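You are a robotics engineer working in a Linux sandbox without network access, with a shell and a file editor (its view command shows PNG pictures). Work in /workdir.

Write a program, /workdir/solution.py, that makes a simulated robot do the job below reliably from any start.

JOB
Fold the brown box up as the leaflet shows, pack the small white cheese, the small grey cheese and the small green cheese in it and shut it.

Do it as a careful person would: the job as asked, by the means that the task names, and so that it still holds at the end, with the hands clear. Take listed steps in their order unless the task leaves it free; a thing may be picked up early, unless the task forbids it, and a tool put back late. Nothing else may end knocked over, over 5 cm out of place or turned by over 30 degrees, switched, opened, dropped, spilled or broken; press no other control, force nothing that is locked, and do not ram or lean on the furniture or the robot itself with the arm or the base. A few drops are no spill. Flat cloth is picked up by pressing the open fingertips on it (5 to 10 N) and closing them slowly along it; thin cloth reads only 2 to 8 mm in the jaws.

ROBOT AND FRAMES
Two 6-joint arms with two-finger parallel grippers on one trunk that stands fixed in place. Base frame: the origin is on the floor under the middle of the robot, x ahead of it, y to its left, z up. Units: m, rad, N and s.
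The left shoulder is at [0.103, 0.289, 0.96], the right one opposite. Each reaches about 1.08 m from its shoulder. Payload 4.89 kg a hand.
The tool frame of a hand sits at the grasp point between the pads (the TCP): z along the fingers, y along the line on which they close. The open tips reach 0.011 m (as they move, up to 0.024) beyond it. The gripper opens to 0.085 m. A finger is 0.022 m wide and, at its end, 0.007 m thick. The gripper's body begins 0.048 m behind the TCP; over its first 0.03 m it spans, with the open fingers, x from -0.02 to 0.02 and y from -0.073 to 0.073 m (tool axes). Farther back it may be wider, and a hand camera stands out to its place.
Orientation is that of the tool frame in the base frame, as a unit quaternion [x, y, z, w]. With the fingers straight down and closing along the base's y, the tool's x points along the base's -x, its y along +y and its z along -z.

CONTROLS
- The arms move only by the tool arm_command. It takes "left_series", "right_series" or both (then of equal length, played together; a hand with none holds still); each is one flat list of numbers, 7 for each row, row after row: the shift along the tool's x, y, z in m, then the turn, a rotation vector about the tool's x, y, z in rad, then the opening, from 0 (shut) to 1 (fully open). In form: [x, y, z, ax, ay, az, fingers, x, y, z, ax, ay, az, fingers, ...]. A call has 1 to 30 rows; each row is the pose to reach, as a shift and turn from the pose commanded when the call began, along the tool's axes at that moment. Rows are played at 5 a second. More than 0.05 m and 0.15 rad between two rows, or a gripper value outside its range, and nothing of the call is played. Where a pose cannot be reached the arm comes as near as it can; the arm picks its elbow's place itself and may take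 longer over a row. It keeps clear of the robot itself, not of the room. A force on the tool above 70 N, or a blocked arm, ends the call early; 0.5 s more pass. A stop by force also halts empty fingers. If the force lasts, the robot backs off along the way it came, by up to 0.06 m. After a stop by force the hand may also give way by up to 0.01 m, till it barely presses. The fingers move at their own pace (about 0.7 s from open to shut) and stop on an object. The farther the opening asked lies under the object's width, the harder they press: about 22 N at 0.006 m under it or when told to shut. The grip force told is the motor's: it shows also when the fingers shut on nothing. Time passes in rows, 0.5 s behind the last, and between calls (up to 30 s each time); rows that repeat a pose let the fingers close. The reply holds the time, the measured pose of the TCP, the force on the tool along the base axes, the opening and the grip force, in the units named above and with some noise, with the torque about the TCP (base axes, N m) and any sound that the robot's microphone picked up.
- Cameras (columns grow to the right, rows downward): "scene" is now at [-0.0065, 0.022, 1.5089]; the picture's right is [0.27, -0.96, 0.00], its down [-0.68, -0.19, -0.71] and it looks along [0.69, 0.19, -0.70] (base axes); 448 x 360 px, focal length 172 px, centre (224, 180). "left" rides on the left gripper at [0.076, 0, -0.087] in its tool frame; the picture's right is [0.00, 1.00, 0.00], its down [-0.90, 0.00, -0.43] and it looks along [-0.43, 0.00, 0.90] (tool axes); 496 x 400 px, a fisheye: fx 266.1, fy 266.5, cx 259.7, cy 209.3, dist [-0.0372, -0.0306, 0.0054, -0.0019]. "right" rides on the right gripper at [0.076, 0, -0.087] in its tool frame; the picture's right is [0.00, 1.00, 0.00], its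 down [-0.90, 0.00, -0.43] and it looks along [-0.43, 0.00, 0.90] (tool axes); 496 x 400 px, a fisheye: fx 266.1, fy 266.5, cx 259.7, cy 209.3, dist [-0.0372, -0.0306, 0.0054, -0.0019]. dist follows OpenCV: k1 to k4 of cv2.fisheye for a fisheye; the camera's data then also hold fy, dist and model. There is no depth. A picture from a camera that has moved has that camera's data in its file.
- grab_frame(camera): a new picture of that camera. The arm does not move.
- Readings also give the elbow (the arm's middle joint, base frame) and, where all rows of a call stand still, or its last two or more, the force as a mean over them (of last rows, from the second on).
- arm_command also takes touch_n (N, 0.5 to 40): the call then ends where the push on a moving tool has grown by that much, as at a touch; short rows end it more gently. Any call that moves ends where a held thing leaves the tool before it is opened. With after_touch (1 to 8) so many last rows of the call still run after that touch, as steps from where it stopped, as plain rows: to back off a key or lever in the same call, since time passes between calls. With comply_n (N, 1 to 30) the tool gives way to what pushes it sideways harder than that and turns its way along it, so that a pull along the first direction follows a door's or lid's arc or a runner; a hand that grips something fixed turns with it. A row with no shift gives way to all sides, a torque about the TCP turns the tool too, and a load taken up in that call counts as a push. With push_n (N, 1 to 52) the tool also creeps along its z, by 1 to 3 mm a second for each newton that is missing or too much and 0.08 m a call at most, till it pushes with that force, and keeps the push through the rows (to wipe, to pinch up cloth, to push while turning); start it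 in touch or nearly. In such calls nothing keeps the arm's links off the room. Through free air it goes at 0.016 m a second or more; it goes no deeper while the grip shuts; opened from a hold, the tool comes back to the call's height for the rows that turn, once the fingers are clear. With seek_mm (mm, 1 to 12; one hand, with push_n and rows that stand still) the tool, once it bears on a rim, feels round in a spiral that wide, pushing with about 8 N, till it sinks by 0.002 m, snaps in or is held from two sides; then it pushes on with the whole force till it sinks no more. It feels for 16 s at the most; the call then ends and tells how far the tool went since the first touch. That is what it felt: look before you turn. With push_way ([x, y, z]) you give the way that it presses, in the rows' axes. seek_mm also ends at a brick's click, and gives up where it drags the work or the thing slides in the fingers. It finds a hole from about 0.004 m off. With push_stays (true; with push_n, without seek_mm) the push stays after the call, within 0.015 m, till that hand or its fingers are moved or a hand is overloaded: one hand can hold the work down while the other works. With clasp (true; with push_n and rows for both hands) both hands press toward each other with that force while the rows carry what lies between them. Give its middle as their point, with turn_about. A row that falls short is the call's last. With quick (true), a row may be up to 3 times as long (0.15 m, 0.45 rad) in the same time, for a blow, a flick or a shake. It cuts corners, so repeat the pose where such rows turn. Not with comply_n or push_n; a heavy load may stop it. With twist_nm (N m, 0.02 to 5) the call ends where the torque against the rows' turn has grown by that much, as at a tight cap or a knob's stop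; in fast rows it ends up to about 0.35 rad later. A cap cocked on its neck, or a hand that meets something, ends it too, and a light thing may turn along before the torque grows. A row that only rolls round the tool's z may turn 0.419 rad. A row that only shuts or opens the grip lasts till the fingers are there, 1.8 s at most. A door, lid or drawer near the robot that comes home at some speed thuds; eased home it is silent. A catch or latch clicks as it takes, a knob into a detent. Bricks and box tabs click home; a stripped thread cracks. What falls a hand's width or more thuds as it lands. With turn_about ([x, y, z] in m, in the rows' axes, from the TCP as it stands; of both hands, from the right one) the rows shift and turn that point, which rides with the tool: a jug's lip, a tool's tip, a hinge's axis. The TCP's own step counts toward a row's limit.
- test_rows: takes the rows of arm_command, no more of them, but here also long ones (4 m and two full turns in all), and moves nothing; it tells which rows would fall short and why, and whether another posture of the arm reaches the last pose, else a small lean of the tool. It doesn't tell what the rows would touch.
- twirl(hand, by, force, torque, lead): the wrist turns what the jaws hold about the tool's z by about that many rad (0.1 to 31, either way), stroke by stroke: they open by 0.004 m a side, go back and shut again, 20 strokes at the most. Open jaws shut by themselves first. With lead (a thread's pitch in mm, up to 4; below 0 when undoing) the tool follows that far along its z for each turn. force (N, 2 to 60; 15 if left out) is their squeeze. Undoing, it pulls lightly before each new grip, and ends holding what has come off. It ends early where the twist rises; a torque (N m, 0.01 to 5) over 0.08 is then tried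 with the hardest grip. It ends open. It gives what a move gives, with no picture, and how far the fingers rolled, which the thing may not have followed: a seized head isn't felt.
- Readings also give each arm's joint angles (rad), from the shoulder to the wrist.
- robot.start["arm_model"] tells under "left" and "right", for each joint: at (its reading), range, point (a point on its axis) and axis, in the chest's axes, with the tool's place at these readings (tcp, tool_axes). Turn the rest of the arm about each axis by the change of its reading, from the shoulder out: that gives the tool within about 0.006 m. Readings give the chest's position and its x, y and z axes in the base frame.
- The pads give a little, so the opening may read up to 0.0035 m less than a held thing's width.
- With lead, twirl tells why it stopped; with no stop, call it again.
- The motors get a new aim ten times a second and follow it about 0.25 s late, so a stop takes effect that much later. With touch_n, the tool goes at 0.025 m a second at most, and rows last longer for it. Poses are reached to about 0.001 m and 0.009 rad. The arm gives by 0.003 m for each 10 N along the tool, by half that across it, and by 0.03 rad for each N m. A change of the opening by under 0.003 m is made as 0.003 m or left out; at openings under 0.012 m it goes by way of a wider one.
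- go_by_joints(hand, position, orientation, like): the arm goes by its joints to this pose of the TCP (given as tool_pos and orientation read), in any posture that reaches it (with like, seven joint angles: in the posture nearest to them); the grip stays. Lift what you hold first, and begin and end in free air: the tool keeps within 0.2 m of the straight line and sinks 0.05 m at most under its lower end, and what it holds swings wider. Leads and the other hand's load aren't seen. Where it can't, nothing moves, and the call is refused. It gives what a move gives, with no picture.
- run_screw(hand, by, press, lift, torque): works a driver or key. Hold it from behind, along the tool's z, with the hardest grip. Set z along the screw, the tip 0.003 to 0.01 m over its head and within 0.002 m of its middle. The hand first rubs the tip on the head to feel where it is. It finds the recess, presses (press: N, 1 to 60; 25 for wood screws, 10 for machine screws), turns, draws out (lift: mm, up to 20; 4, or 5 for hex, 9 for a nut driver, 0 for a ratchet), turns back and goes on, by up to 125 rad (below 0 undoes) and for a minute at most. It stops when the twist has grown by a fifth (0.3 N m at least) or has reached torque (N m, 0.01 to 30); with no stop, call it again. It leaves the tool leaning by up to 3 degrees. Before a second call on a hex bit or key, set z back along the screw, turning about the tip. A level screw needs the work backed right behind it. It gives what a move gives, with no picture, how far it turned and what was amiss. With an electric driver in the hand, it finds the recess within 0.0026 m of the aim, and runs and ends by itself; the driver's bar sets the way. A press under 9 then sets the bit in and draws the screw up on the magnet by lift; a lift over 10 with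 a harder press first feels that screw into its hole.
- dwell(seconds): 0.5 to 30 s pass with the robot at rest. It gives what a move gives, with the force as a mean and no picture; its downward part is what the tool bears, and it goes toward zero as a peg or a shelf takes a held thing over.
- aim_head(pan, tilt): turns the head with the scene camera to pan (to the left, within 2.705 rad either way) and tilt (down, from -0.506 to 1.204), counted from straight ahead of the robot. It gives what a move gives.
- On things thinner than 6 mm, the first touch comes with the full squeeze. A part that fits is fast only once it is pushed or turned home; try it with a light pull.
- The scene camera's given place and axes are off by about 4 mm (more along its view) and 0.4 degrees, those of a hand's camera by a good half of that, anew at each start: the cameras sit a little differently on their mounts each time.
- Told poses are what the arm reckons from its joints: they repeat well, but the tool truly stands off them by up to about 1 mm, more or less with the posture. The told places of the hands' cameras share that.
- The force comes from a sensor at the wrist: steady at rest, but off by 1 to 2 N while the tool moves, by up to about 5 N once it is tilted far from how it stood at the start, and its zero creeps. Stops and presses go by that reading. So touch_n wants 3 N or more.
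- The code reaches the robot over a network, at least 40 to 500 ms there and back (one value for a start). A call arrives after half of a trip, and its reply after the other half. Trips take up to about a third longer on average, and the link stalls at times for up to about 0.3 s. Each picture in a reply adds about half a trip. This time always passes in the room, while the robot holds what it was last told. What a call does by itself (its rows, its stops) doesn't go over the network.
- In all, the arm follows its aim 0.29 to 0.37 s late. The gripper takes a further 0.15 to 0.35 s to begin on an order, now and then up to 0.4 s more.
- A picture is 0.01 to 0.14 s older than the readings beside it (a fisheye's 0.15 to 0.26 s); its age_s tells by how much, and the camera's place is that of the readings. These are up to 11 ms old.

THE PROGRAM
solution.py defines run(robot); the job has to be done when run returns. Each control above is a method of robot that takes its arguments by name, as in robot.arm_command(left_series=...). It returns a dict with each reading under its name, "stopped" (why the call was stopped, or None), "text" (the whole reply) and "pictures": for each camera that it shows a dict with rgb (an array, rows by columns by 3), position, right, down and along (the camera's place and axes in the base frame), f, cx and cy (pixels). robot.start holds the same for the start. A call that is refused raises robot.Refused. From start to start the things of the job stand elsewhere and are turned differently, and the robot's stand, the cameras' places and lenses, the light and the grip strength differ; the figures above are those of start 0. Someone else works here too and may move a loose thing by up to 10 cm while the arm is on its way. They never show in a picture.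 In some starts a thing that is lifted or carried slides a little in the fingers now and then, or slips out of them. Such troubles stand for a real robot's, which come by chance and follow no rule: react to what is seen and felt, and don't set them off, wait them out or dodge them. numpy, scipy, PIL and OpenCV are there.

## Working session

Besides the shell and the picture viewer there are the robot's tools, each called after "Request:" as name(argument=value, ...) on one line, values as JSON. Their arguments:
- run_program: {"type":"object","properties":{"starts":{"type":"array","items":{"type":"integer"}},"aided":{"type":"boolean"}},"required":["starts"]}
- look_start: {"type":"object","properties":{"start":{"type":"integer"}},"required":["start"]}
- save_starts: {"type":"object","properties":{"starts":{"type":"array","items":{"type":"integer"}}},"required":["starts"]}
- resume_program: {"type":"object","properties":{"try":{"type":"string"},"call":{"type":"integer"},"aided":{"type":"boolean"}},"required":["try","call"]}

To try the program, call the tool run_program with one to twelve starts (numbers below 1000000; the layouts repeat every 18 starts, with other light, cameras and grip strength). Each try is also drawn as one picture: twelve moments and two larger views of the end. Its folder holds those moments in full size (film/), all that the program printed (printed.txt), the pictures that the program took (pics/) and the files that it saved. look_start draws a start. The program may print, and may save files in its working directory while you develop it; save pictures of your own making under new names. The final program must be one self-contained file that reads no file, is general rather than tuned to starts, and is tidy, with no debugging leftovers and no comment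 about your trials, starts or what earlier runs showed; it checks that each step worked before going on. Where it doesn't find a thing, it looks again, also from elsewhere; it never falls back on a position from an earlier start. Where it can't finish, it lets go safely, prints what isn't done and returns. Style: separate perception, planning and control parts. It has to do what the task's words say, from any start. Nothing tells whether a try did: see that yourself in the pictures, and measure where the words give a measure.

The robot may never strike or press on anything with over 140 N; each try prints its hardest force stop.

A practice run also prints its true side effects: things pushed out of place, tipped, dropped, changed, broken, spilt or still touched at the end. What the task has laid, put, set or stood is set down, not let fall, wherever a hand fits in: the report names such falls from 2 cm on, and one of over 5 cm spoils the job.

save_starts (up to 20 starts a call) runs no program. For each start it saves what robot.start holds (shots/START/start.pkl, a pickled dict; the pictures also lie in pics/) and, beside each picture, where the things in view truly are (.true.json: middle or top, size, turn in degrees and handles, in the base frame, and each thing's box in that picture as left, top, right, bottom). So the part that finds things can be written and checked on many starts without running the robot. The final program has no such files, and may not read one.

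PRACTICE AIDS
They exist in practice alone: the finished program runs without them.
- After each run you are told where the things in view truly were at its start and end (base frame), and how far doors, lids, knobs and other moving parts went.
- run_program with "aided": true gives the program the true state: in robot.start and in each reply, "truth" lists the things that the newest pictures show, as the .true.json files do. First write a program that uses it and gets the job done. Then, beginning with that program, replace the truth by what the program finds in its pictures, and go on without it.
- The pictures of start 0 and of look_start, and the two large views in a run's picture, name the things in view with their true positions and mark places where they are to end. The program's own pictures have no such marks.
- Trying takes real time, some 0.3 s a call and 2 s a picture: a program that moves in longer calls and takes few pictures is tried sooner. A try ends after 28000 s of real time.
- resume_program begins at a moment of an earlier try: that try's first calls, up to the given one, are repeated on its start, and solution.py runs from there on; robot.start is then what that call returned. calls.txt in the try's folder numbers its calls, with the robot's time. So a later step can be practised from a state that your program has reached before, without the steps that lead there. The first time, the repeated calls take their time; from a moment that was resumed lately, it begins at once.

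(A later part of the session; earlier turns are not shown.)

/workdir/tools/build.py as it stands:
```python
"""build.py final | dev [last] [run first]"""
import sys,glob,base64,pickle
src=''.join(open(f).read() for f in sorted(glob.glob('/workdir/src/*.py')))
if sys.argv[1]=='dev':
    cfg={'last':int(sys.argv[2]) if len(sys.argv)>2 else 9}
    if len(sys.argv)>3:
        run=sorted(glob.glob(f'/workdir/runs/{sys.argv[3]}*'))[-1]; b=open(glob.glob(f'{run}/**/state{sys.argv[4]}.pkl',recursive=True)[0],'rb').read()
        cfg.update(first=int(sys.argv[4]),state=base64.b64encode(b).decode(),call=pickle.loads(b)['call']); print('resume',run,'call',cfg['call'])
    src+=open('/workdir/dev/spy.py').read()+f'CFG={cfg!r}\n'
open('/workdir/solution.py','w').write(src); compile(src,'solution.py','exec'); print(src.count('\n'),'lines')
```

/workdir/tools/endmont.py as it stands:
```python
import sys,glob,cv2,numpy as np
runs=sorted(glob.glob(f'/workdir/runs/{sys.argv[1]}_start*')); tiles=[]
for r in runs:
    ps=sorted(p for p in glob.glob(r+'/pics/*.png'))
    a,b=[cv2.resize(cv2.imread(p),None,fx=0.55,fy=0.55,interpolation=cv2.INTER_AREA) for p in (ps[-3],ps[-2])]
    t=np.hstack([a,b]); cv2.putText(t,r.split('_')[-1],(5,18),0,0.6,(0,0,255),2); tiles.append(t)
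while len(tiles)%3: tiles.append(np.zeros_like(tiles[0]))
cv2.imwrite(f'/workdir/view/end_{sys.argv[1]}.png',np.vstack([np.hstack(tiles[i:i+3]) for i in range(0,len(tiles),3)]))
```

```bash
cd /workdir && python3 tools/build.py final && awk 'length>120' solution.py; cp solution.py dev/final_053.py; rm -rf dev/src_053; cp -r src dev/src_053
```

```text
1385 lines
```

Request:
run_program(starts=[85])

```text
start 85: the program ran to its end; ended at 569 s after 291 calls; force stops 0; side effects: none; picture: runs/053_start85/film.png
truly, at the start (base frame, m): brown box middle [0.748, -0.277, 0.741], turned 180.0 degrees; small white cheese middle [0.677, -0.023, 0.749], turned -141.0 degrees; brown box inside top [0.748, -0.278, 0.743], turned 180.0 degrees; small grey cheese middle [0.886, -0.037, 0.749], turned 20.0 degrees; small green cheese middle [0.887, 0.104, 0.749], turned 121.0 degrees; brown box right back ear middle [0.637, -0.382, 0.741], turned to 0.0 degrees (shut 90.0, open 0.0); brown box right side middle [0.636, -0.277, 0.741], turned to 0.0 degrees (shut 90.0, open 0.0); brown box right lid wing middle [0.646, -0.487, 0.741], turned to 0.0 degrees (shut 90.0, open 0.0); brown box back wall middle [0.748, -0.383, 0.741], turned to -0.0 degrees (shut 90.0, open 0.0); brown box lid middle [0.747, -0.484, 0.741], turned to 0.0 degrees (shut 90.0, open 0.0); brown box right front ear middle [0.637, -0.169, 0.741], turned to -0.0 degrees (shut 90.0, open 0.0); brown box front wall middle [0.748, -0.17, 0.741], turned to -0.0 degrees (shut 90.0, open 0.0); brown box lid flap middle [0.747, -0.58, 0.741], turned to 0.0 degrees (shut 90.0, open 0.0); brown box left back ear middle [0.858, -0.383, 0.741], turned to 0.0 degrees (shut 90.0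, open 0.0); brown box wall top middle [0.748, -0.143, 0.741], turned to -0.0 degrees (shut 90.0, open 0.0); brown box left lid wing middle [0.848, -0.487, 0.741], turned to 0.0 degrees (shut 90.0, open 0.0)
truly, at the end (base frame, m): brown box middle [0.738, -0.092, 0.741], turned 180.0 degrees; brown box inside top [0.738, -0.094, 0.743], turned 180.0 degrees; brown box wall top middle [0.738, -0.014, 0.791], turned to 88.5 degrees (shut 90.0, open 0.0); brown box front wall middle [0.738, -0.01, 0.766], turned to 89.4 degrees (shut 90.0, open 0.0); brown box lid flap middle [0.738, -0.022, 0.768], turned to 86.3 degrees (shut 90.0, open 0.0); brown box inner wall middle [0.738, -0.017, 0.767], turned to 90.8 degrees (shut 90.0, open 0.0); brown box lid middle [0.738, -0.099, 0.789], turned to 93.3 degrees (shut 90.0, open 0.0); brown box back wall middle [0.737, -0.175, 0.766], turned to 87.4 degrees (shut 90.0, open 0.0); brown box right lid wing middle [0.655, -0.096, 0.771], turned to 87.8 degrees (shut 90.0, open 0.0); brown box right side middle [0.651, -0.092, 0.766], turned to 89.5 degrees (shut 90.0, open 0.0); brown box left side middle [0.824, -0.092, 0.766], turned to 89.3 degrees (shut 90.0, open 0.0); box leaflet middle [1.054, -0.275, 0.873], turned -88.0 degrees
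truly, parts that move: brown box right back ear turns from 90 (shut) to 0 (open) degrees: 0 at the start, -27.9 to 165.2 on the way, 89.4 at the end; brown box right side turns from 90 (shut) to 0 (open) degrees: 0 at the start, 0 to 146.7 on the way, 89.5 at the end; brown box right lid wing turns from 90 (shut) to 0 (open) degrees: 0 at the start, 0 to 149.8 on the way, 87.8 at the end; brown box back wall turns from 90 (shut) to 0 (open) degrees: -0 at the start, -1.7 to 90.6 on the way, 87.4 at the end; brown box lid turns from 90 (shut) to 0 (open) degrees: 0 at the start, -0.5 to 93.3 on the way, 93.3 at the end; brown box right front ear turns from 90 (shut) to 0 (open) degrees: -0 at the start, -27.9 to 148.5 on the way, 89.6 at the end; brown box front wall turns from 90 (shut) to 0 (open) degrees: -0 at the start, -0.1 to 90.5 on the way, 89.4 at the end; brown box lid flap turns from 90 (shut) to 0 (open) degrees: 0 at the start, 0 to 97 on the way, 86.3 at the end
The box is folded, packed and shut.
```

```bash
cd /workdir
cmp solution.py dev/final_053.py && echo same
```

```text
same
```

Request:
run_program(starts=[98,99,100,101,102,103,104,105,106,107])

```text
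start 98: the program ran to its end; ended at 593 s after 296 calls; force stops 0; side effects: none; picture: runs/054_start98/film.png
truly, at the start (base frame, m): brown box middle [0.849, -0.238, 0.741], turned 13.0 degrees; small white cheese middle [0.877, 0.202, 0.749], turned -86.0 degrees; brown box inside top [0.849, -0.236, 0.743], turned 13.0 degrees; small grey cheese middle [0.998, 0.025, 0.749], turned 175.0 degrees; small green cheese middle [0.991, 0.115, 0.749], turned -33.0 degrees; brown box left side middle [0.741, -0.263, 0.741], turned to 0.0 degrees (shut 90.0, open 0.0); brown box lid flap middle [0.779, 0.058, 0.741], turned to 0.0 degrees (shut 90.0, open 0.0); brown box left back ear middle [0.717, -0.161, 0.741], turned to 0.0 degrees (shut 90.0, open 0.0); brown box left front ear middle [0.766, -0.368, 0.741], turned to -0.0 degrees (shut 90.0, open 0.0); brown box left lid wing middle [0.702, -0.056, 0.741], turned to 0.0 degrees (shut 90.0, open 0.0); brown box lid middle [0.801, -0.036, 0.741], turned to 0.0 degrees (shut 90.0, open 0.0); brown box back wall middle [0.825, -0.134, 0.741], turned to -0.0 degrees (shut 90.0, open 0.0); brown box front wall middle [0.874, -0.341, 0.741], turned to -0.0 degrees (shut 90.0, open 0.0); brown box wall top middle [0.88, -0.368, 0.741], turned to -0.0 degrees (shut 90.0, open 0.0); brown box inner wall middle [0.886, -0.395, 0.741], turned to 0.0 degrees (shut 90.0, open 0.0); brown box right lid wing middle [0.899, -0.01, 0.741], turned to 0.0 degrees (shut 90.0, open 0.0)
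truly, at the end (base frame, m): brown box middle [0.741, 0.044, 0.741], turned 1.0 degrees; brown box inside top [0.741, 0.046, 0.743], turned 1.0 degrees; brown box wall top middle [0.743, -0.035, 0.791], turned to 87.7 degrees (shut 90.0, open 0.0); brown box lid flap middle [0.743, -0.026, 0.769], turned to 86.3 degrees (shut 90.0, open 0.0); brown box front wall middle [0.743, -0.038, 0.766], turned to 89.4 degrees (shut 90.0, open 0.0); brown box inner wall middle [0.743, -0.031, 0.767], turned to 91.7 degrees (shut 90.0, open 0.0); brown box left front ear middle [0.685, -0.036, 0.766], turned to 89.6 degrees (shut 90.0, open 0.0); brown box lid middle [0.741, 0.051, 0.79], turned to 93.1 degrees (shut 90.0, open 0.0); brown box back wall middle [0.74, 0.127, 0.766], turned to 87.4 degrees (shut 90.0, open 0.0); brown box left lid wing middle [0.659, 0.047, 0.771], turned to 87.8 degrees (shut 90.0, open 0.0); brown box left side middle [0.655, 0.042, 0.766], turned to 89.3 degrees (shut 90.0, open 0.0); brown box right side middle [0.828, 0.046, 0.766], turned to 89.3 degrees (shut 90.0, open 0.0)
truly, parts that move: brown box left side turns from 90 (shut) to 0 (open) degrees: 0 at the start, 0 to 151.6 on the way, 89.3 at the end; brown box lid flap turns from 90 (shut) to 0 (open) degrees: 0 at the start, 0 to 97.9 on the way, 86.3 at the end; brown box left back ear turns from 90 (shut) to 0 (open) degrees: 0 at the start, -46.7 to 165.3 on the way, 89.4 at the end; brown box left front ear turns from 90 (shut) to 0 (open) degrees: -0 at the start, -46.8 to 150.7 on the way, 89.6 at the end; brown box left lid wing turns from 90 (shut) to 0 (open) degrees: 0 at the start, 0 to 151.5 on the way, 87.8 at the end; brown box lid turns from 90 (shut) to 0 (open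) degrees: 0 at the start, -0.4 to 93.1 on the way, 93.1 at the end; brown box back wall turns from 90 (shut) to 0 (open) degrees: -0 at the start, -1.4 to 90.6 on the way, 87.4 at the end; brown box front wall turns from 90 (shut) to 0 (open) degrees: -0 at the start, -0.2 to 90.5 on the way, 89.4 at the end
The box is folded, packed and shut.

start 99: the program ran to its end; ended at 543 s after 271 calls; force stops 0; side effects: none; picture: runs/054_start99/film.png
truly, at the start (base frame, m): brown box middle [0.774, -0.073, 0.741], turned 166.0 degrees; small white cheese middle [0.976, 0.031, 0.749], turned -178.0 degrees; brown box inside top [0.773, -0.074, 0.743], turned 166.0 degrees; small grey cheese middle [0.963, 0.202, 0.749], turned 137.0 degrees; small green cheese middle [0.746, 0.209, 0.749], turned 149.0 degrees; brown box right lid wing middle [0.626, -0.253, 0.741], turned to 0.0 degrees (shut 90.0, open 0.0); brown box right front ear middle [0.692, 0.058, 0.741], turned to -0.0 degrees (shut 90.0, open 0.0); brown box right back ear middle [0.641, -0.149, 0.741], turned to 0.0 degrees (shut 90.0, open 0.0); brown box inner wall middle [0.813, 0.084, 0.741], turned to 0.0 degrees (shut 90.0, open 0.0); brown box right side middle [0.666, -0.046, 0.741], turned to 0.0 degrees (shut 90.0, open 0.0); brown box lid middle [0.724, -0.274, 0.741], turned to 0.0 degrees (shut 90.0, open 0.0); brown box back wall middle [0.748, -0.176, 0.741], turned to -0.0 degrees (shut 90.0, open 0.0); brown box wall top middle [0.806, 0.058, 0.741], turned to -0.0 degrees (shut 90.0, open 0.0); brown box lid flap middle [0.701, -0.367, 0.741], turned to 0.0 degrees (shut 90.0, open 0.0); brown box front wall middle [0.799, 0.031, 0.741], turned to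 -0.0 degrees (shut 90.0, open 0.0)
truly, at the end (base frame, m): brown box middle [0.739, -0.09, 0.741], turned 180.0 degrees; brown box inside top [0.739, -0.092, 0.743], turned 180.0 degrees; brown box wall top middle [0.74, -0.012, 0.791], turned to 89.0 degrees (shut 90.0, open 0.0); brown box lid flap middle [0.74, -0.02, 0.769], turned to 86.5 degrees (shut 90.0, open 0.0); brown box front wall middle [0.74, -0.008, 0.766], turned to 89.4 degrees (shut 90.0, open 0.0); brown box inner wall middle [0.74, -0.015, 0.766], turned to 90.2 degrees (shut 90.0, open 0.0); brown box right front ear middle [0.683, -0.011, 0.766], turned to 89.6 degrees (shut 90.0, open 0.0); brown box lid middle [0.739, -0.097, 0.79], turned to 93.1 degrees (shut 90.0, open 0.0); brown box back wall middle [0.739, -0.173, 0.766], turned to 87.4 degrees (shut 90.0, open 0.0); brown box right lid wing middle [0.657, -0.094, 0.771], turned to 87.9 degrees (shut 90.0, open 0.0); brown box right side middle [0.653, -0.089, 0.766], turned to 89.4 degrees (shut 90.0, open 0.0); brown box left side middle [0.826, -0.091, 0.766], turned to 89.4 degrees (shut 90.0, open 0.0); box leaflet middle [1.102, -0.294, 0.873], turned -71.0 degrees
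truly, parts that move: brown box right lid wing turns from 90 (shut) to 0 (open) degrees: 0 at the start, 0 to 152.7 on the way, 87.9 at the end; brown box right front ear turns from 90 (shut) to 0 (open) degrees: -0 at the start, -27.9 to 148 on the way, 89.6 at the end; brown box right back ear turns from 90 (shut) to 0 (open) degrees: 0 at the start, -27.9 to 165.1 on the way, 89.4 at the end; brown box inner wall turns from 90 (shut) to 0 (open) degrees: 0 at the start, 0 to 128.3 on the way, 90.2 at the end; brown box right side turns from 90 (shut) to 0 (open) degrees: 0 at the start, 0 to 146.8 on the way, 89.4 at the end; brown box lid turns from 90 (shut) to 0 (open) degrees: 0 at the start, -0.4 to 93.1 on the way, 93.1 at the end; brown box back wall turns from 90 (shut) to 0 (open) degrees: -0 at the start, -1.4 to 90.6 on the way, 87.4 at the end; brown box wall top turns from 90 (shut) to 0 (open) degrees: -0 at the start, -0 to 92.9 on the way, 89 at the end
The box is folded, packed and shut.

start 100: the program ran to its end; ended at 603 s after 272 calls; force stops 0; side effects: none; picture: runs/054_start100/film.png
truly, at the start (base frame, m): brown box middle [0.737, -0.012, 0.741], turned -151.0 degrees; small white cheese middle [0.908, 0.174, 0.749], turned 20.0 degrees; brown box inside top [0.738, -0.013, 0.743], turned -151.0 degrees; small grey cheese middle [0.743, 0.311, 0.749], turned -140.0 degrees; small green cheese middle [0.8, 0.211, 0.749], turned -61.0 degrees; brown box right side middle [0.639, -0.065, 0.741], turned to 0.0 degrees (shut 90.0, open 0.0); brown box right back ear middle [0.69, -0.158, 0.741], turned to 0.0 degrees (shut 90.0, open 0.0); brown box inner wall middle [0.66, 0.13, 0.741], turned to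 0.0 degrees (shut 90.0, open 0.0); brown box wall top middle [0.673, 0.106, 0.741], turned to -0.0 degrees (shut 90.0, open 0.0); brown box right front ear middle [0.588, 0.03, 0.741], turned to -0.0 degrees (shut 90.0, open 0.0); brown box front wall middle [0.686, 0.082, 0.741], turned to -0.0 degrees (shut 90.0, open 0.0); brown box right lid wing middle [0.749, -0.245, 0.741], turned to 0.0 degrees (shut 90.0, open 0.0); brown box left front ear middle [0.783, 0.136, 0.741], turned to -0.0 degrees (shut 90.0, open 0.0); brown box back wall middle [0.788, -0.105, 0.741], turned to -0.0 degrees (shut 90.0, open 0.0); brown box lid middle [0.836, -0.194, 0.741], turned to 0.0 degrees (shut 90.0, open 0.0)
truly, at the end (base frame, m): brown box middle [0.736, -0.094, 0.741], turned 180.0 degrees; brown box wall top middle [0.736, -0.015, 0.791], turned to 87.9 degrees (shut 90.0, open 0.0); brown box lid flap middle [0.736, -0.023, 0.771], turned to 87.3 degrees (shut 90.0, open 0.0); brown box front wall middle [0.736, -0.012, 0.766], turned to 89.4 degrees (shut 90.0, open 0.0); brown box inner wall middle [0.736, -0.019, 0.767], turned to 91.2 degrees (shut 90.0, open 0.0); brown box right front ear middle [0.678, -0.015, 0.766], turned to 89.6 degrees (shut 90.0, open 0.0); brown box lid middle [0.736, -0.101, 0.791], turned to 92.2 degrees (shut 90.0, open 0.0); brown box back wall middle [0.735, -0.176, 0.766], turned to 87.4 degrees (shut 90.0, open 0.0); brown box right lid wing middle [0.653, -0.097, 0.772], turned to 87.7 degrees (shut 90.0, open 0.0); brown box right side middle [0.649, -0.093, 0.766], turned to 89.3 degrees (shut 90.0, open 0.0); brown box left lid wing middle [0.818, -0.098, 0.772], turned to 87.7 degrees (shut 90.0, open 0.0); brown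 box left side middle [0.822, -0.094, 0.766], turned to 89.3 degrees (shut 90.0, open 0.0); box leaflet middle [1.061, -0.102, 0.873], turned -83.0 degrees
truly, parts that move: brown box right side turns from 90 (shut) to 0 (open) degrees: 0 at the start, 0 to 146.9 on the way, 89.3 at the end; brown box right back ear turns from 90 (shut) to 0 (open) degrees: 0 at the start, -27.9 to 166.7 on the way, 89.4 at the end; brown box inner wall turns from 90 (shut) to 0 (open) degrees: 0 at the start, 0 to 128.1 on the way, 91.2 at the end; brown box wall top turns from 90 (shut) to 0 (open) degrees: -0 at the start, -0 to 92.3 on the way, 87.9 at the end; brown box right front ear turns from 90 (shut) to 0 (open) degrees: -0 at the start, -28 to 149.3 on the way, 89.6 at the end; brown box front wall turns from 90 (shut) to 0 (open) degrees: -0 at the start, -0.2 to 90.5 on the way, 89.4 at the end; brown box right lid wing turns from 90 (shut) to 0 (open) degrees: 0 at the start, 0 to 150.5 on the way, 87.7 at the end; brown box left front ear turns from 90 (shut) to 0 (open) degrees: -0 at the start, -26.6 to 148.8 on the way, 89.6 at the end
The box is folded, packed and shut.

start 101: the program ran to its end; ended at 654 s after 313 calls; force stops 0; side effects: none; picture: runs/054_start101/film.png
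truly, at the start (base frame, m): brown box middle [0.754, -0.111, 0.741], turned 156.0 degrees; small white cheese middle [0.822, 0.148, 0.749], turned -12.0 degrees; brown box inside top [0.754, -0.112, 0.743], turned 156.0 degrees; small grey cheese middle [0.969, -0.112, 0.749], turned 138.0 degrees; small green cheese middle [1.026, -0.016, 0.749], turned -131.0 degrees; brown box lid middle [0.67, -0.3, 0.741], turned to -0.0 degrees (shut 90.0, open 0.0); brown box left lid wing middle [0.761, -0.344, 0.741], turned to 0.0 degrees (shut 90.0, open 0.0); brown box back wall middle [0.711, -0.208, 0.741], turned to -0.0 degrees (shut 90.0, open 0.0); brown box lid flap middle [0.631, -0.388, 0.741], turned to 0.0 degrees (shut 90.0, open 0.0); brown box right lid wing middle [0.577, -0.262, 0.741], turned to 0.0 degrees (shut 90.0, open 0.0); brown box left back ear middle [0.813, -0.253, 0.741], turned to 0.0 degrees (shut 90.0, open 0.0); brown box right back ear middle [0.61, -0.162, 0.741], turned to 0.0 degrees (shut 90.0, open 0.0); brown box left side middle [0.856, -0.156, 0.741], turned to 0.0 degrees (shut 90.0, open 0.0); brown box right front ear middle [0.697, 0.032, 0.741], turned to -0.0 degrees (shut 90.0, open 0.0); brown box right side middle [0.653, -0.066, 0.741], turned to 0.0 degrees (shut 90.0, open 0.0); brown box front wall middle [0.798, -0.014, 0.741], turned to -0.0 degrees (shut 90.0, open 0.0)
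truly, at the end (base frame, m): brown box middle [0.738, -0.098, 0.741], turned 178.0 degrees; brown box inside top [0.738, -0.099, 0.743], turned 178.0 degrees; brown box wall top middle [0.741, -0.019, 0.791], turned to 88.4 degrees (shut 90.0, open 0.0); brown box lid flap middle [0.741, -0.027, 0.769], turned to 86.3 degrees (shut 90.0, open 0.0); brown box front wall middle [0.741, -0.016, 0.766], turned to 89.4 degrees (shut 90.0, open 0.0); brown box inner wall middle [0.741, -0.023, 0.767], turned to 91.2 degrees (shut 90.0, open 0.0); brown box right front ear middle [0.684, -0.017, 0.766], turned to 89.6 degrees (shut 90.0, open 0.0); brown box lid middle [0.738, -0.105, 0.79], turned to 93.0 degrees (shut 90.0, open 0.0); brown box back wall middle [0.735, -0.18, 0.766], turned to 87.4 degrees (shut 90.0, open 0.0); brown box right back ear middle [0.676, -0.174, 0.766], turned to 89.4 degrees (shut 90.0, open 0.0); brown box right lid wing middle [0.656, -0.099, 0.771], turned to 87.8 degrees (shut 90.0, open 0.0); brown box right side middle [0.652, -0.094, 0.766], turned to 89.4 degrees (shut 90.0, open 0.0); brown box left lid wing middle [0.821, -0.105, 0.771], turned to 87.8 degrees (shut 90.0, open 0.0); brown box left side middle [0.825, -0.101, 0.766], turned to 89.3 degrees (shut 90.0, open 0.0); box leaflet middle [1.087, -0.402, 0.873], turned -88.0 degrees
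truly, parts that move: brown box lid turns from 90 (shut) to 0 (open) degrees: -0 at the start, -0.4 to 93 on the way, 93 at the end; brown box left lid wing turns from 90 (shut) to 0 (open) degrees: 0 at the start, 0 to 151.3 on the way, 87.8 at the end; brown box back wall turns from 90 (shut) to 0 (open) degrees: -0 at the start, -1.3 to 90.6 on the way, 87.4 at the end; brown box lid flap turns from 90 (shut) to 0 (open) degrees: 0 at the start, 0 to 95.6 on the way, 86.3 at the end; brown box right lid wing turns from 90 (shut) to 0 (open) degrees: 0 at the start, 0 to 147.9 on the way, 87.8 at the end; brown box left back ear turns from 90 (shut) to 0 (open) degrees: 0 at the start, -26 to 158.6 on the way, 89.4 at the end; brown box right back ear turns from 90 (shut) to 0 (open) degrees: 0 at the start, -27.9 to 166.8 on the way, 89.4 at the end; brown box left side turns from 90 (shut) to 0 (open) degrees: 0 at the start, 0 to 145.6 on the way, 89.3 at the end
The box is folded, packed and shut.

start 102: the program ran to its end; ended at 602 s after 280 calls; force stops 0; side effects: none; picture: runs/054_start102/film.png
truly, at the start (base frame, m): brown box middle [0.759, -0.224, 0.741], turned -153.0 degrees; small white cheese middle [0.862, 0.153, 0.749], turned -6.0 degrees; brown box inside top [0.76, -0.225, 0.743], turned -153.0 degrees; small grey cheese middle [0.715, 0.098, 0.749], turned 90.0 degrees; small green cheese middle [0.944, 0.041, 0.749], turned -74.0 degrees; brown box right side middle [0.66, -0.275, 0.741], turned to 0.0 degrees (shut 90.0, open 0.0); brown box right back ear middle [0.709, -0.368, 0.741], turned to 0.0 degrees (shut 90.0, open 0.0); brown box right front ear middle [0.611, -0.179, 0.741], turned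 to -0.0 degrees (shut 90.0, open 0.0); brown box back wall middle [0.808, -0.318, 0.741], turned to -0.0 degrees (shut 90.0, open 0.0); brown box right lid wing middle [0.766, -0.457, 0.741], turned to 0.0 degrees (shut 90.0, open 0.0); brown box front wall middle [0.71, -0.129, 0.741], turned to -0.0 degrees (shut 90.0, open 0.0); brown box wall top middle [0.697, -0.104, 0.741], turned to -0.0 degrees (shut 90.0, open 0.0); brown box lid middle [0.854, -0.408, 0.741], turned to 0.0 degrees (shut 90.0, open 0.0); brown box inner wall middle [0.685, -0.08, 0.741], turned to 0.0 degrees (shut 90.0, open 0.0); brown box left side middle [0.858, -0.172, 0.741], turned to 0.0 degrees (shut 90.0, open 0.0); brown box left back ear middle [0.906, -0.266, 0.741], turned to 0.0 degrees (shut 90.0, open 0.0)
truly, at the end (base frame, m): brown box middle [0.734, -0.092, 0.741], turned 178.0 degrees; brown box inside top [0.734, -0.094, 0.743], turned 178.0 degrees; brown box wall top middle [0.737, -0.014, 0.791], turned to 88.5 degrees (shut 90.0, open 0.0); brown box lid flap middle [0.736, -0.022, 0.769], turned to 86.5 degrees (shut 90.0, open 0.0); brown box front wall middle [0.737, -0.01, 0.766], turned to 89.4 degrees (shut 90.0, open 0.0); brown box inner wall middle [0.736, -0.018, 0.767], turned to 90.7 degrees (shut 90.0, open 0.0); brown box right front ear middle [0.679, -0.012, 0.766], turned to 89.6 degrees (shut 90.0, open 0.0); brown box lid middle [0.734, -0.099, 0.79], turned to 93.0 degrees (shut 90.0, open 0.0); brown box back wall middle [0.732, -0.175, 0.766], turned to 87.4 degrees (shut 90.0, open 0.0); brown box right lid wing middle [0.652, -0.094, 0.771], turned to 87.8 degrees (shut 90.0, open 0.0); brown box right side middle [0.648, -0.09, 0.766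], turned to 89.4 degrees (shut 90.0, open 0.0); brown box left side middle [0.821, -0.095, 0.766], turned to 89.3 degrees (shut 90.0, open 0.0); box leaflet middle [1.106, -0.335, 0.873], turned -89.0 degrees
truly, parts that move: brown box right side turns from 90 (shut) to 0 (open) degrees: 0 at the start, 0 to 146.7 on the way, 89.4 at the end; brown box right back ear turns from 90 (shut) to 0 (open) degrees: 0 at the start, -27.9 to 165.7 on the way, 89.4 at the end; brown box right front ear turns from 90 (shut) to 0 (open) degrees: -0 at the start, -27.9 to 148.3 on the way, 89.6 at the end; brown box back wall turns from 90 (shut) to 0 (open) degrees: -0 at the start, -1.3 to 90.6 on the way, 87.4 at the end; brown box right lid wing turns from 90 (shut) to 0 (open) degrees: 0 at the start, 0 to 149.7 on the way, 87.8 at the end; brown box front wall turns from 90 (shut) to 0 (open) degrees: -0 at the start, -0.2 to 90.5 on the way, 89.4 at the end; brown box wall top turns from 90 (shut) to 0 (open) degrees: -0 at the start, -0 to 92.7 on the way, 88.5 at the end; brown box lid turns from 90 (shut) to 0 (open) degrees: 0 at the start, -0.3 to 93 on the way, 93 at the end
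The box is folded, packed and shut.

start 103: the program ran to its end; ended at 594 s after 312 calls; force stops 0; side effects: none; picture: runs/054_start103/film.png
truly, at the start (base frame, m): brown box middle [0.748, -0.277, 0.741], turned 180.0 degrees; small white cheese middle [0.677, -0.023, 0.749], turned -141.0 degrees; brown box inside top [0.748, -0.278, 0.743], turned 180.0 degrees; small grey cheese middle [0.886, -0.037, 0.749], turned 20.0 degrees; small green cheese middle [0.887, 0.104, 0.749], turned 121.0 degrees; brown box right side middle [0.636, -0.277, 0.741], turned to 0.0 degrees (shut 90.0, open 0.0); brown box back wall middle [0.748, -0.383, 0.741], turned to -0.0 degrees (shut 90.0, open 0.0); brown box right back ear middle [0.637, -0.382, 0.741], turned to 0.0 degrees (shut 90.0, open 0.0); brown box front wall middle [0.748, -0.17, 0.741], turned to -0.0 degrees (shut 90.0, open 0.0); brown box right front ear middle [0.637, -0.169, 0.741], turned to -0.0 degrees (shut 90.0, open 0.0); brown box left side middle [0.859, -0.277, 0.741], turned to 0.0 degrees (shut 90.0, open 0.0); brown box lid middle [0.747, -0.484, 0.741], turned to 0.0 degrees (shut 90.0, open 0.0); brown box right lid wing middle [0.646, -0.487, 0.741], turned to 0.0 degrees (shut 90.0, open 0.0); brown box left back ear middle [0.858, -0.383, 0.741], turned to 0.0 degrees (shut 90.0, open 0.0); brown box wall top middle [0.748, -0.143, 0.741], turned to -0.0 degrees (shut 90.0, open 0.0); brown box inner wall middle [0.748, -0.115, 0.741], turned to 0.0 degrees (shut 90.0, open 0.0)
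truly, at the end (base frame, m): brown box middle [0.735, -0.096, 0.741], turned 180.0 degrees; brown box wall top middle [0.735, -0.017, 0.791], turned to 88.4 degrees (shut 90.0, open 0.0); brown box lid flap middle [0.735, -0.026, 0.772], turned to 87.4 degrees (shut 90.0, open 0.0); brown box front wall middle [0.735, -0.014, 0.766], turned to 89.4 degrees (shut 90.0, open 0.0); brown box inner wall middle [0.735, -0.021, 0.767], turned to 90.8 degrees (shut 90.0, open 0.0); brown box right front ear middle [0.678, -0.017, 0.766], turned to 89.6 degrees (shut 90.0, open 0.0); brown box lid middle [0.735, -0.103, 0.791], turned to 92.2 degrees (shut 90.0, open 0.0); brown box back wall middle [0.735, -0.179, 0.766], turned to 87.3 degrees (shut 90.0, open 0.0); brown box right lid wing middle [0.652, -0.099, 0.772], turned to 87.7 degrees (shut 90.0, open 0.0); brown box right side middle [0.648, -0.095, 0.766], turned to 89.3 degrees (shut 90.0, open 0.0); brown box left lid wing middle [0.818, -0.1, 0.772], turned to 87.7 degrees (shut 90.0, open 0.0); brown box left side middle [0.822, -0.096, 0.766], turned to 89.3 degrees (shut 90.0, open 0.0); box leaflet middle [1.054, -0.275, 0.873], turned -88.0 degrees
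truly, parts that move: brown box right side turns from 90 (shut) to 0 (open) degrees: 0 at the start, 0 to 146.9 on the way, 89.3 at the end; brown box back wall turns from 90 (shut) to 0 (open) degrees: -0 at the start, -1.3 to 90.6 on the way, 87.3 at the end; brown box right back ear turns from 90 (shut) to 0 (open) degrees: 0 at the start, -27.9 to 165.8 on the way, 89.4 at the end; brown box front wall turns from 90 (shut) to 0 (open) degrees: -0 at the start, -0.2 to 90.5 on the way, 89.4 at the end; brown box right front ear turns from 90 (shut) to 0 (open) degrees: -0 at the start, -28 to 149.8 on the way, 89.6 at the end; brown box left side turns from 90 (shut) to 0 (open) degrees: 0 at the start, 0 to 145 on the way, 89.3 at the end; brown box lid turns from 90 (shut) to 0 (open) degrees: 0 at the start, -0.4 to 92.2 on the way, 92.2 at the end; brown box right lid wing turns from 90 (shut) to 0 (open) degrees: 0 at the start, 0 to 149.2 on the way, 87.7 at the end
Setback: the jaws missed the grey cheese.
The box is folded, packed and shut.

start 104: the program ran to its end; ended at 485 s after 253 calls; force stops 0; side effects: none; picture: runs/054_start104/film.png
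truly, at the start (base frame, m): brown box middle [0.775, -0.041, 0.741], turned -177.0 degrees; small white cheese middle [0.955, 0.268, 0.749], turned -139.0 degrees; brown box inside top [0.775, -0.043, 0.743], turned -177.0 degrees; small grey cheese middle [0.643, 0.237, 0.749], turned -159.0 degrees; small green cheese middle [0.941, 0.164, 0.749], turned 173.0 degrees; brown box right back ear middle [0.669, -0.152, 0.741], turned to 0.0 degrees (shut 90.0, open 0.0); brown box right lid wing middle [0.684, -0.256, 0.741], turned to 0.0 degrees (shut 90.0, open 0.0); brown box right side middle [0.664, -0.046, 0.741], turned to 0.0 degrees (shut 90.0, open 0.0); brown box back wall middle [0.78, -0.147, 0.741], turned to -0.0 degrees (shut 90.0, open 0.0); brown box inner wall middle [0.768, 0.12, 0.741], turned to 0.0 degrees (shut 90.0, open 0.0); brown box right front ear middle [0.659, 0.061, 0.741], turned to -0.0 degrees (shut 90.0, open 0.0); brown box lid middle [0.784, -0.248, 0.741], turned to 0.0 degrees (shut 90.0, open 0.0); brown box wall top middle [0.769, 0.093, 0.741], turned to -0.0 degrees (shut 90.0, open 0.0); brown box lid flap middle [0.789, -0.344, 0.741], turned to 0.0 degrees (shut 90.0, open 0.0); brown box front wall middle [0.77, 0.065, 0.741], turned to -0.0 degrees (shut 90.0, open 0.0)
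truly, at the end (base frame, m): brown box middle [0.74, -0.096, 0.741], turned 180.0 degrees; brown box inside top [0.74, -0.098, 0.743], turned 180.0 degrees; brown box wall top middle [0.741, -0.017, 0.791], turned to 88.6 degrees (shut 90.0, open 0.0); brown box front wall middle [0.741, -0.014, 0.766], turned to 89.4 degrees (shut 90.0, open 0.0); brown box lid flap middle [0.741, -0.026, 0.768], turned to 86.3 degrees (shut 90.0, open 0.0); brown box inner wall middle [0.741, -0.021, 0.767], turned to 90.7 degrees (shut 90.0, open 0.0); brown box lid middle [0.74, -0.103, 0.789], turned to 93.3 degrees (shut 90.0, open 0.0); brown box back wall middle [0.74, -0.179, 0.766], turned to 87.4 degrees (shut 90.0, open 0.0); brown box right back ear middle [0.681, -0.174, 0.766], turned to 89.4 degrees (shut 90.0, open 0.0); brown box right lid wing middle [0.658, -0.1, 0.771], turned to 87.8 degrees (shut 90.0, open 0.0); brown box right side middle [0.654, -0.096, 0.766], turned to 89.4 degrees (shut 90.0, open 0.0); brown box left side middle [0.827, -0.096, 0.766], turned to 89.4 degrees (shut 90.0, open 0.0); box leaflet middle [1.086, -0.142, 0.873], turned -88.0 degrees
truly, parts that move: brown box right back ear turns from 90 (shut) to 0 (open) degrees: 0 at the start, -27.9 to 162.9 on the way, 89.4 at the end; brown box right lid wing turns from 90 (shut) to 0 (open) degrees: 0 at the start, 0 to 149.4 on the way, 87.8 at the end; brown box right side turns from 90 (shut) to 0 (open) degrees: 0 at the start, 0 to 146.7 on the way, 89.4 at the end; brown box back wall turns from 90 (shut) to 0 (open) degrees: -0 at the start, -1.3 to 90.6 on the way, 87.4 at the end; brown box inner wall turns from 90 (shut) to 0 (open) degrees: 0 at the start, 0 to 130.4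 on the way, 90.7 at the end; brown box right front ear turns from 90 (shut) to 0 (open) degrees: -0 at the start, -27.9 to 149.6 on the way, 89.6 at the end; brown box lid turns from 90 (shut) to 0 (open) degrees: 0 at the start, -0.4 to 93.3 on the way, 93.3 at the end; brown box wall top turns from 90 (shut) to 0 (open) degrees: -0 at the start, -0 to 92.9 on the way, 88.6 at the end
The box is folded, packed and shut.

start 105: the program ran to its end; ended at 590 s after 283 calls; force stops 0; side effects: none; picture: runs/054_start105/film.png
truly, at the start (base frame, m): brown box middle [0.804, -0.12, 0.741], turned -177.0 degrees; small white cheese middle [0.674, 0.124, 0.749], turned 28.0 degrees; brown box inside top [0.804, -0.122, 0.743], turned -177.0 degrees; small grey cheese middle [0.87, 0.156, 0.749], turned -146.0 degrees; small green cheese middle [0.993, 0.048, 0.749], turned 13.0 degrees; brown box right back ear middle [0.698, -0.232, 0.741], turned to 0.0 degrees (shut 90.0, open 0.0); brown box right side middle [0.693, -0.126, 0.741], turned to 0.0 degrees (shut 90.0, open 0.0); brown box right lid wing middle [0.714, -0.336, 0.741], turned to 0.0 degrees (shut 90.0, open 0.0); brown box right front ear middle [0.688, -0.019, 0.741], turned to -0.0 degrees (shut 90.0, open 0.0); brown box back wall middle [0.809, -0.227, 0.741], turned to -0.0 degrees (shut 90.0, open 0.0); brown box lid middle [0.814, -0.327, 0.741], turned to 0.0 degrees (shut 90.0, open 0.0); brown box inner wall middle [0.796, 0.041, 0.741], turned to 0.0 degrees (shut 90.0, open 0.0); brown box wall top middle [0.797, 0.014, 0.741], turned to -0.0 degrees (shut 90.0, open 0.0); brown box front wall middle [0.799, -0.014, 0.741], turned to -0.0 degrees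 (shut 90.0, open 0.0); brown box lid flap middle [0.819, -0.424, 0.741], turned to 0.0 degrees (shut 90.0, open 0.0)
truly, at the end (base frame, m): brown box middle [0.738, -0.094, 0.741], turned 179.0 degrees; brown box inside top [0.738, -0.095, 0.743], turned 179.0 degrees; brown box wall top middle [0.74, -0.015, 0.791], turned to 88.1 degrees (shut 90.0, open 0.0); brown box lid flap middle [0.739, -0.023, 0.769], turned to 86.5 degrees (shut 90.0, open 0.0); brown box front wall middle [0.74, -0.012, 0.766], turned to 89.4 degrees (shut 90.0, open 0.0); brown box inner wall middle [0.74, -0.019, 0.767], turned to 91.1 degrees (shut 90.0, open 0.0); brown box right front ear middle [0.682, -0.014, 0.766], turned to 89.6 degrees (shut 90.0, open 0.0); brown box lid middle [0.738, -0.101, 0.79], turned to 93.1 degrees (shut 90.0, open 0.0); brown box back wall middle [0.736, -0.176, 0.766], turned to 87.4 degrees (shut 90.0, open 0.0); brown box right lid wing middle [0.655, -0.096, 0.771], turned to 87.9 degrees (shut 90.0, open 0.0); brown box right side middle [0.651, -0.092, 0.766], turned to 89.3 degrees (shut 90.0, open 0.0); brown box left side middle [0.825, -0.095, 0.766], turned to 89.3 degrees (shut 90.0, open 0.0); box leaflet middle [1.038, -0.352, 0.873], turned -96.0 degrees
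truly, parts that move: brown box right back ear turns from 90 (shut) to 0 (open) degrees: 0 at the start, -27.9 to 162.4 on the way, 89.4 at the end; brown box right side turns from 90 (shut) to 0 (open) degrees: 0 at the start, 0 to 146.6 on the way, 89.3 at the end; brown box right lid wing turns from 90 (shut) to 0 (open) degrees: 0 at the start, 0 to 152.5 on the way, 87.9 at the end; brown box right front ear turns from 90 (shut) to 0 (open) degrees: -0 at the start, -27.9 to 149.6 on the way, 89.6 at the end; brown box back wall turns from 90 (shut) to 0 (open) degrees: -0 at the start, -1.3 to 90.6 on the way, 87.4 at the end; brown box lid turns from 90 (shut) to 0 (open) degrees: 0 at the start, -0.4 to 93.1 on the way, 93.1 at the end; brown box inner wall turns from 90 (shut) to 0 (open) degrees: 0 at the start, 0 to 127.8 on the way, 91.1 at the end; brown box wall top turns from 90 (shut) to 0 (open) degrees: -0 at the start, -0 to 92.5 on the way, 88.1 at the end
The box is folded, packed and shut.

start 106: the program ran to its end; ended at 549 s after 278 calls; force stops 0; side effects: none; picture: runs/054_start106/film.png
truly, at the start (base frame, m): brown box middle [0.827, -0.189, 0.741], turned -175.0 degrees; small white cheese middle [0.76, 0.154, 0.749], turned 67.0 degrees; brown box inside top [0.827, -0.191, 0.743], turned -175.0 degrees; small grey cheese middle [0.872, 0.131, 0.749], turned -105.0 degrees; small green cheese middle [0.991, 0.129, 0.749], turned -90.0 degrees; brown box right back ear middle [0.726, -0.304, 0.741], turned to 0.0 degrees (shut 90.0, open 0.0); brown box right side middle [0.716, -0.199, 0.741], turned to 0.0 degrees (shut 90.0, open 0.0); brown box right lid wing middle [0.745, -0.408, 0.741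], turned to 0.0 degrees (shut 90.0, open 0.0); brown box back wall middle [0.836, -0.295, 0.741], turned to -0.0 degrees (shut 90.0, open 0.0); brown box right front ear middle [0.707, -0.092, 0.741], turned to -0.0 degrees (shut 90.0, open 0.0); brown box lid middle [0.845, -0.396, 0.741], turned to 0.0 degrees (shut 90.0, open 0.0); brown box inner wall middle [0.813, -0.028, 0.741], turned to 0.0 degrees (shut 90.0, open 0.0); brown box wall top middle [0.816, -0.056, 0.741], turned to -0.0 degrees (shut 90.0, open 0.0); brown box front wall middle [0.818, -0.083, 0.741], turned to -0.0 degrees (shut 90.0, open 0.0); brown box lid flap middle [0.853, -0.492, 0.741], turned to 0.0 degrees (shut 90.0, open 0.0); brown box left back ear middle [0.947, -0.285, 0.741], turned to 0.0 degrees (shut 90.0, open 0.0)
truly, at the end (base frame, m): brown box middle [0.737, -0.093, 0.741], turned -180.0 degrees; brown box inside top [0.737, -0.095, 0.743], turned -180.0 degrees; brown box wall top middle [0.737, -0.014, 0.791], turned to 88.8 degrees (shut 90.0, open 0.0); brown box lid flap middle [0.737, -0.023, 0.769], turned to 86.6 degrees (shut 90.0, open 0.0); brown box front wall middle [0.737, -0.011, 0.766], turned to 89.4 degrees (shut 90.0, open 0.0); brown box inner wall middle [0.737, -0.018, 0.767], turned to 90.4 degrees (shut 90.0, open 0.0); brown box right front ear middle [0.679, -0.014, 0.766], turned to 89.6 degrees (shut 90.0, open 0.0); brown box lid middle [0.737, -0.1, 0.79], turned to 93.1 degrees (shut 90.0, open 0.0); brown box back wall middle [0.737, -0.176, 0.766], turned to 87.4 degrees (shut 90.0, open 0.0); brown box right lid wing middle [0.654, -0.097, 0.771], turned to 87.8 degrees (shut 90.0, open 0.0); brown box right side middle [0.65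, -0.093, 0.766], turned to 89.4 degrees (shut 90.0, open 0.0); brown box left lid wing middle [0.82, -0.097, 0.771], turned to 87.8 degrees (shut 90.0, open 0.0); brown box left side middle [0.824, -0.093, 0.766], turned to 89.4 degrees (shut 90.0, open 0.0); box leaflet middle [1.123, -0.293, 0.873], turned -99.0 degrees
truly, parts that move: brown box right back ear turns from 90 (shut) to 0 (open) degrees: 0 at the start, -27.9 to 165.3 on the way, 89.4 at the end; brown box right side turns from 90 (shut) to 0 (open) degrees: 0 at the start, 0 to 146.8 on the way, 89.4 at the end; brown box right lid wing turns from 90 (shut) to 0 (open) degrees: 0 at the start, 0 to 151.2 on the way, 87.8 at the end; brown box back wall turns from 90 (shut) to 0 (open) degrees: -0 at the start, -1.4 to 90.6 on the way, 87.4 at the end; brown box right front ear turns from 90 (shut) to 0 (open) degrees: -0 at the start, -27.9 to 150.1 on the way, 89.6 at the end; brown box lid turns from 90 (shut) to 0 (open) degrees: 0 at the start, -0.4 to 93.1 on the way, 93.1 at the end; brown box inner wall turns from 90 (shut) to 0 (open) degrees: 0 at the start, 0 to 128.5 on the way, 90.4 at the end; brown box wall top turns from 90 (shut) to 0 (open) degrees: -0 at the start, -0 to 92.9 on the way, 88.8 at the end
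The box is folded, packed and shut.

start 107: the program ran to its end; ended at 638 s after 294 calls; force stops 0; side effects: none; picture: runs/054_start107/film.png
truly, at the start (base frame, m): brown box middle [0.743, -0.251, 0.741], turned -158.0 degrees; small white cheese middle [0.713, 0.155, 0.749], turned -177.0 degrees; brown box inside top [0.743, -0.252, 0.743], turned -158.0 degrees; small grey cheese middle [0.759, 0.043, 0.749], turned 146.0 degrees; small green cheese middle [0.614, 0.053, 0.749], turned 106.0 degrees; brown box right side middle [0.64, -0.292, 0.741], turned to 0.0 degrees (shut 90.0, open 0.0); brown box right front ear middle [0.599, -0.193, 0.741], turned to -0.0 degrees (shut 90.0, open 0.0); brown box right back ear middle [0.68, -0.39, 0.741], turned to 0.0 degrees (shut 90.0, open 0.0); brown box right lid wing middle [0.729, -0.483, 0.741], turned to 0.0 degrees (shut 90.0, open 0.0); brown box front wall middle [0.703, -0.152, 0.741], turned to -0.0 degrees (shut 90.0, open 0.0); brown box back wall middle [0.783, -0.349, 0.741], turned to -0.0 degrees (shut 90.0, open 0.0); brown box wall top middle [0.692, -0.126, 0.741], turned to -0.0 degrees (shut 90.0, open 0.0); brown box inner wall middle [0.682, -0.101, 0.741], turned to 0.0 degrees (shut 90.0, open 0.0); brown box lid middle [0.821, -0.442, 0.741], turned to 0.0 degrees (shut 90.0, open 0.0); brown box left side middle [0.846, -0.209, 0.741], turned to 0.0 degrees (shut 90.0, open 0.0); brown box left front ear middle [0.805, -0.109, 0.741], turned to -0.0 degrees (shut 90.0, open 0.0)
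truly, at the end (base frame, m): brown box middle [0.738, -0.097, 0.741], turned -180.0 degrees; brown box wall top middle [0.738, -0.019, 0.791], turned to 88.4 degrees (shut 90.0, open 0.0); brown box lid flap middle [0.738, -0.027, 0.773], turned to 87.8 degrees (shut 90.0, open 0.0); brown box front wall middle [0.738, -0.015, 0.766], turned to 89.4 degrees (shut 90.0, open 0.0); brown box inner wall middle [0.738, -0.023, 0.767], turned to 90.8 degrees (shut 90.0, open 0.0); brown box right front ear middle [0.68, -0.019, 0.766], turned to 89.6 degrees (shut 90.0, open 0.0); brown box lid middle [0.738, -0.104, 0.792], turned to 91.7 degrees (shut 90.0, open 0.0); brown box back wall middle [0.738, -0.18, 0.766], turned to 87.3 degrees (shut 90.0, open 0.0); brown box right lid wing middle [0.655, -0.101, 0.773], turned to 87.7 degrees (shut 90.0, open 0.0); brown box right side middle [0.651, -0.097, 0.766], turned to 89.3 degrees (shut 90.0, open 0.0); brown box left side middle [0.825, -0.097, 0.766], turned to 89.2 degrees (shut 90.0, open 0.0); box leaflet middle [1.135, -0.271, 0.873], turned -88.0 degrees
truly, parts that move: brown box right side turns from 90 (shut) to 0 (open) degrees: 0 at the start, 0 to 146.9 on the way, 89.3 at the end; brown box right front ear turns from 90 (shut) to 0 (open) degrees: -0 at the start, -28.2 to 149.9 on the way, 89.6 at the end; brown box right back ear turns from 90 (shut) to 0 (open) degrees: 0 at the start, -28.2 to 164.1 on the way, 89.4 at the end; brown box right lid wing turns from 90 (shut) to 0 (open) degrees: 0 at the start, 0 to 150.4 on the way, 87.7 at the end; brown box front wall turns from 90 (shut) to 0 (open) degrees: -0 at the start, -0.2 to 90.5 on the way, 89.4 at the end; brown box back wall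 turns from 90 (shut) to 0 (open) degrees: -0 at the start, -1.2 to 90.6 on the way, 87.3 at the end; brown box wall top turns from 90 (shut) to 0 (open) degrees: -0 at the start, -0 to 92.1 on the way, 88.4 at the end; brown box inner wall turns from 90 (shut) to 0 (open) degrees: 0 at the start, 0 to 126.3 on the way, 90.8 at the end
Setback: the jaws missed the grey cheese.
The box is folded, packed and shut.
```

```bash
cd /workdir && cmp solution.py dev/final_053.py && echo same && wc -l solution.py && python3 tools/endmont.py 054 && python3 tools/endmont.py 053; ls view | tail -5; cat tools/endmont.py
```

```text
same
1385 solution.py
end_054.png
g.png
m0.png
m1.png
s85.png
import sys,glob,cv2,numpy as np
runs=sorted(glob.glob(f'/workdir/runs/{sys.argv[1]}_start*')); tiles=[]
for r in runs:
    ps=sorted(p for p in glob.glob(r+'/pics/*.png'))
    a,b=[cv2.resize(cv2.imread(p),None,fx=0.55,fy=0.55,interpolation=cv2.INTER_AREA) for p in (ps[-3],ps[-2])]
    t=np.hstack([a,b]); cv2.putText(t,r.split('_')[-1],(5,18),0,0.6,(0,0,255),2); tiles.append(t)
while len(tiles)%3: tiles.append(np.zeros_like(tiles[0]))
cv2.imwrite(f'/workdir/view/end_{sys.argv[1]}.png',np.vstack([np.hstack(tiles[i:i+3]) for i in range(0,len(tiles),3)]))
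```

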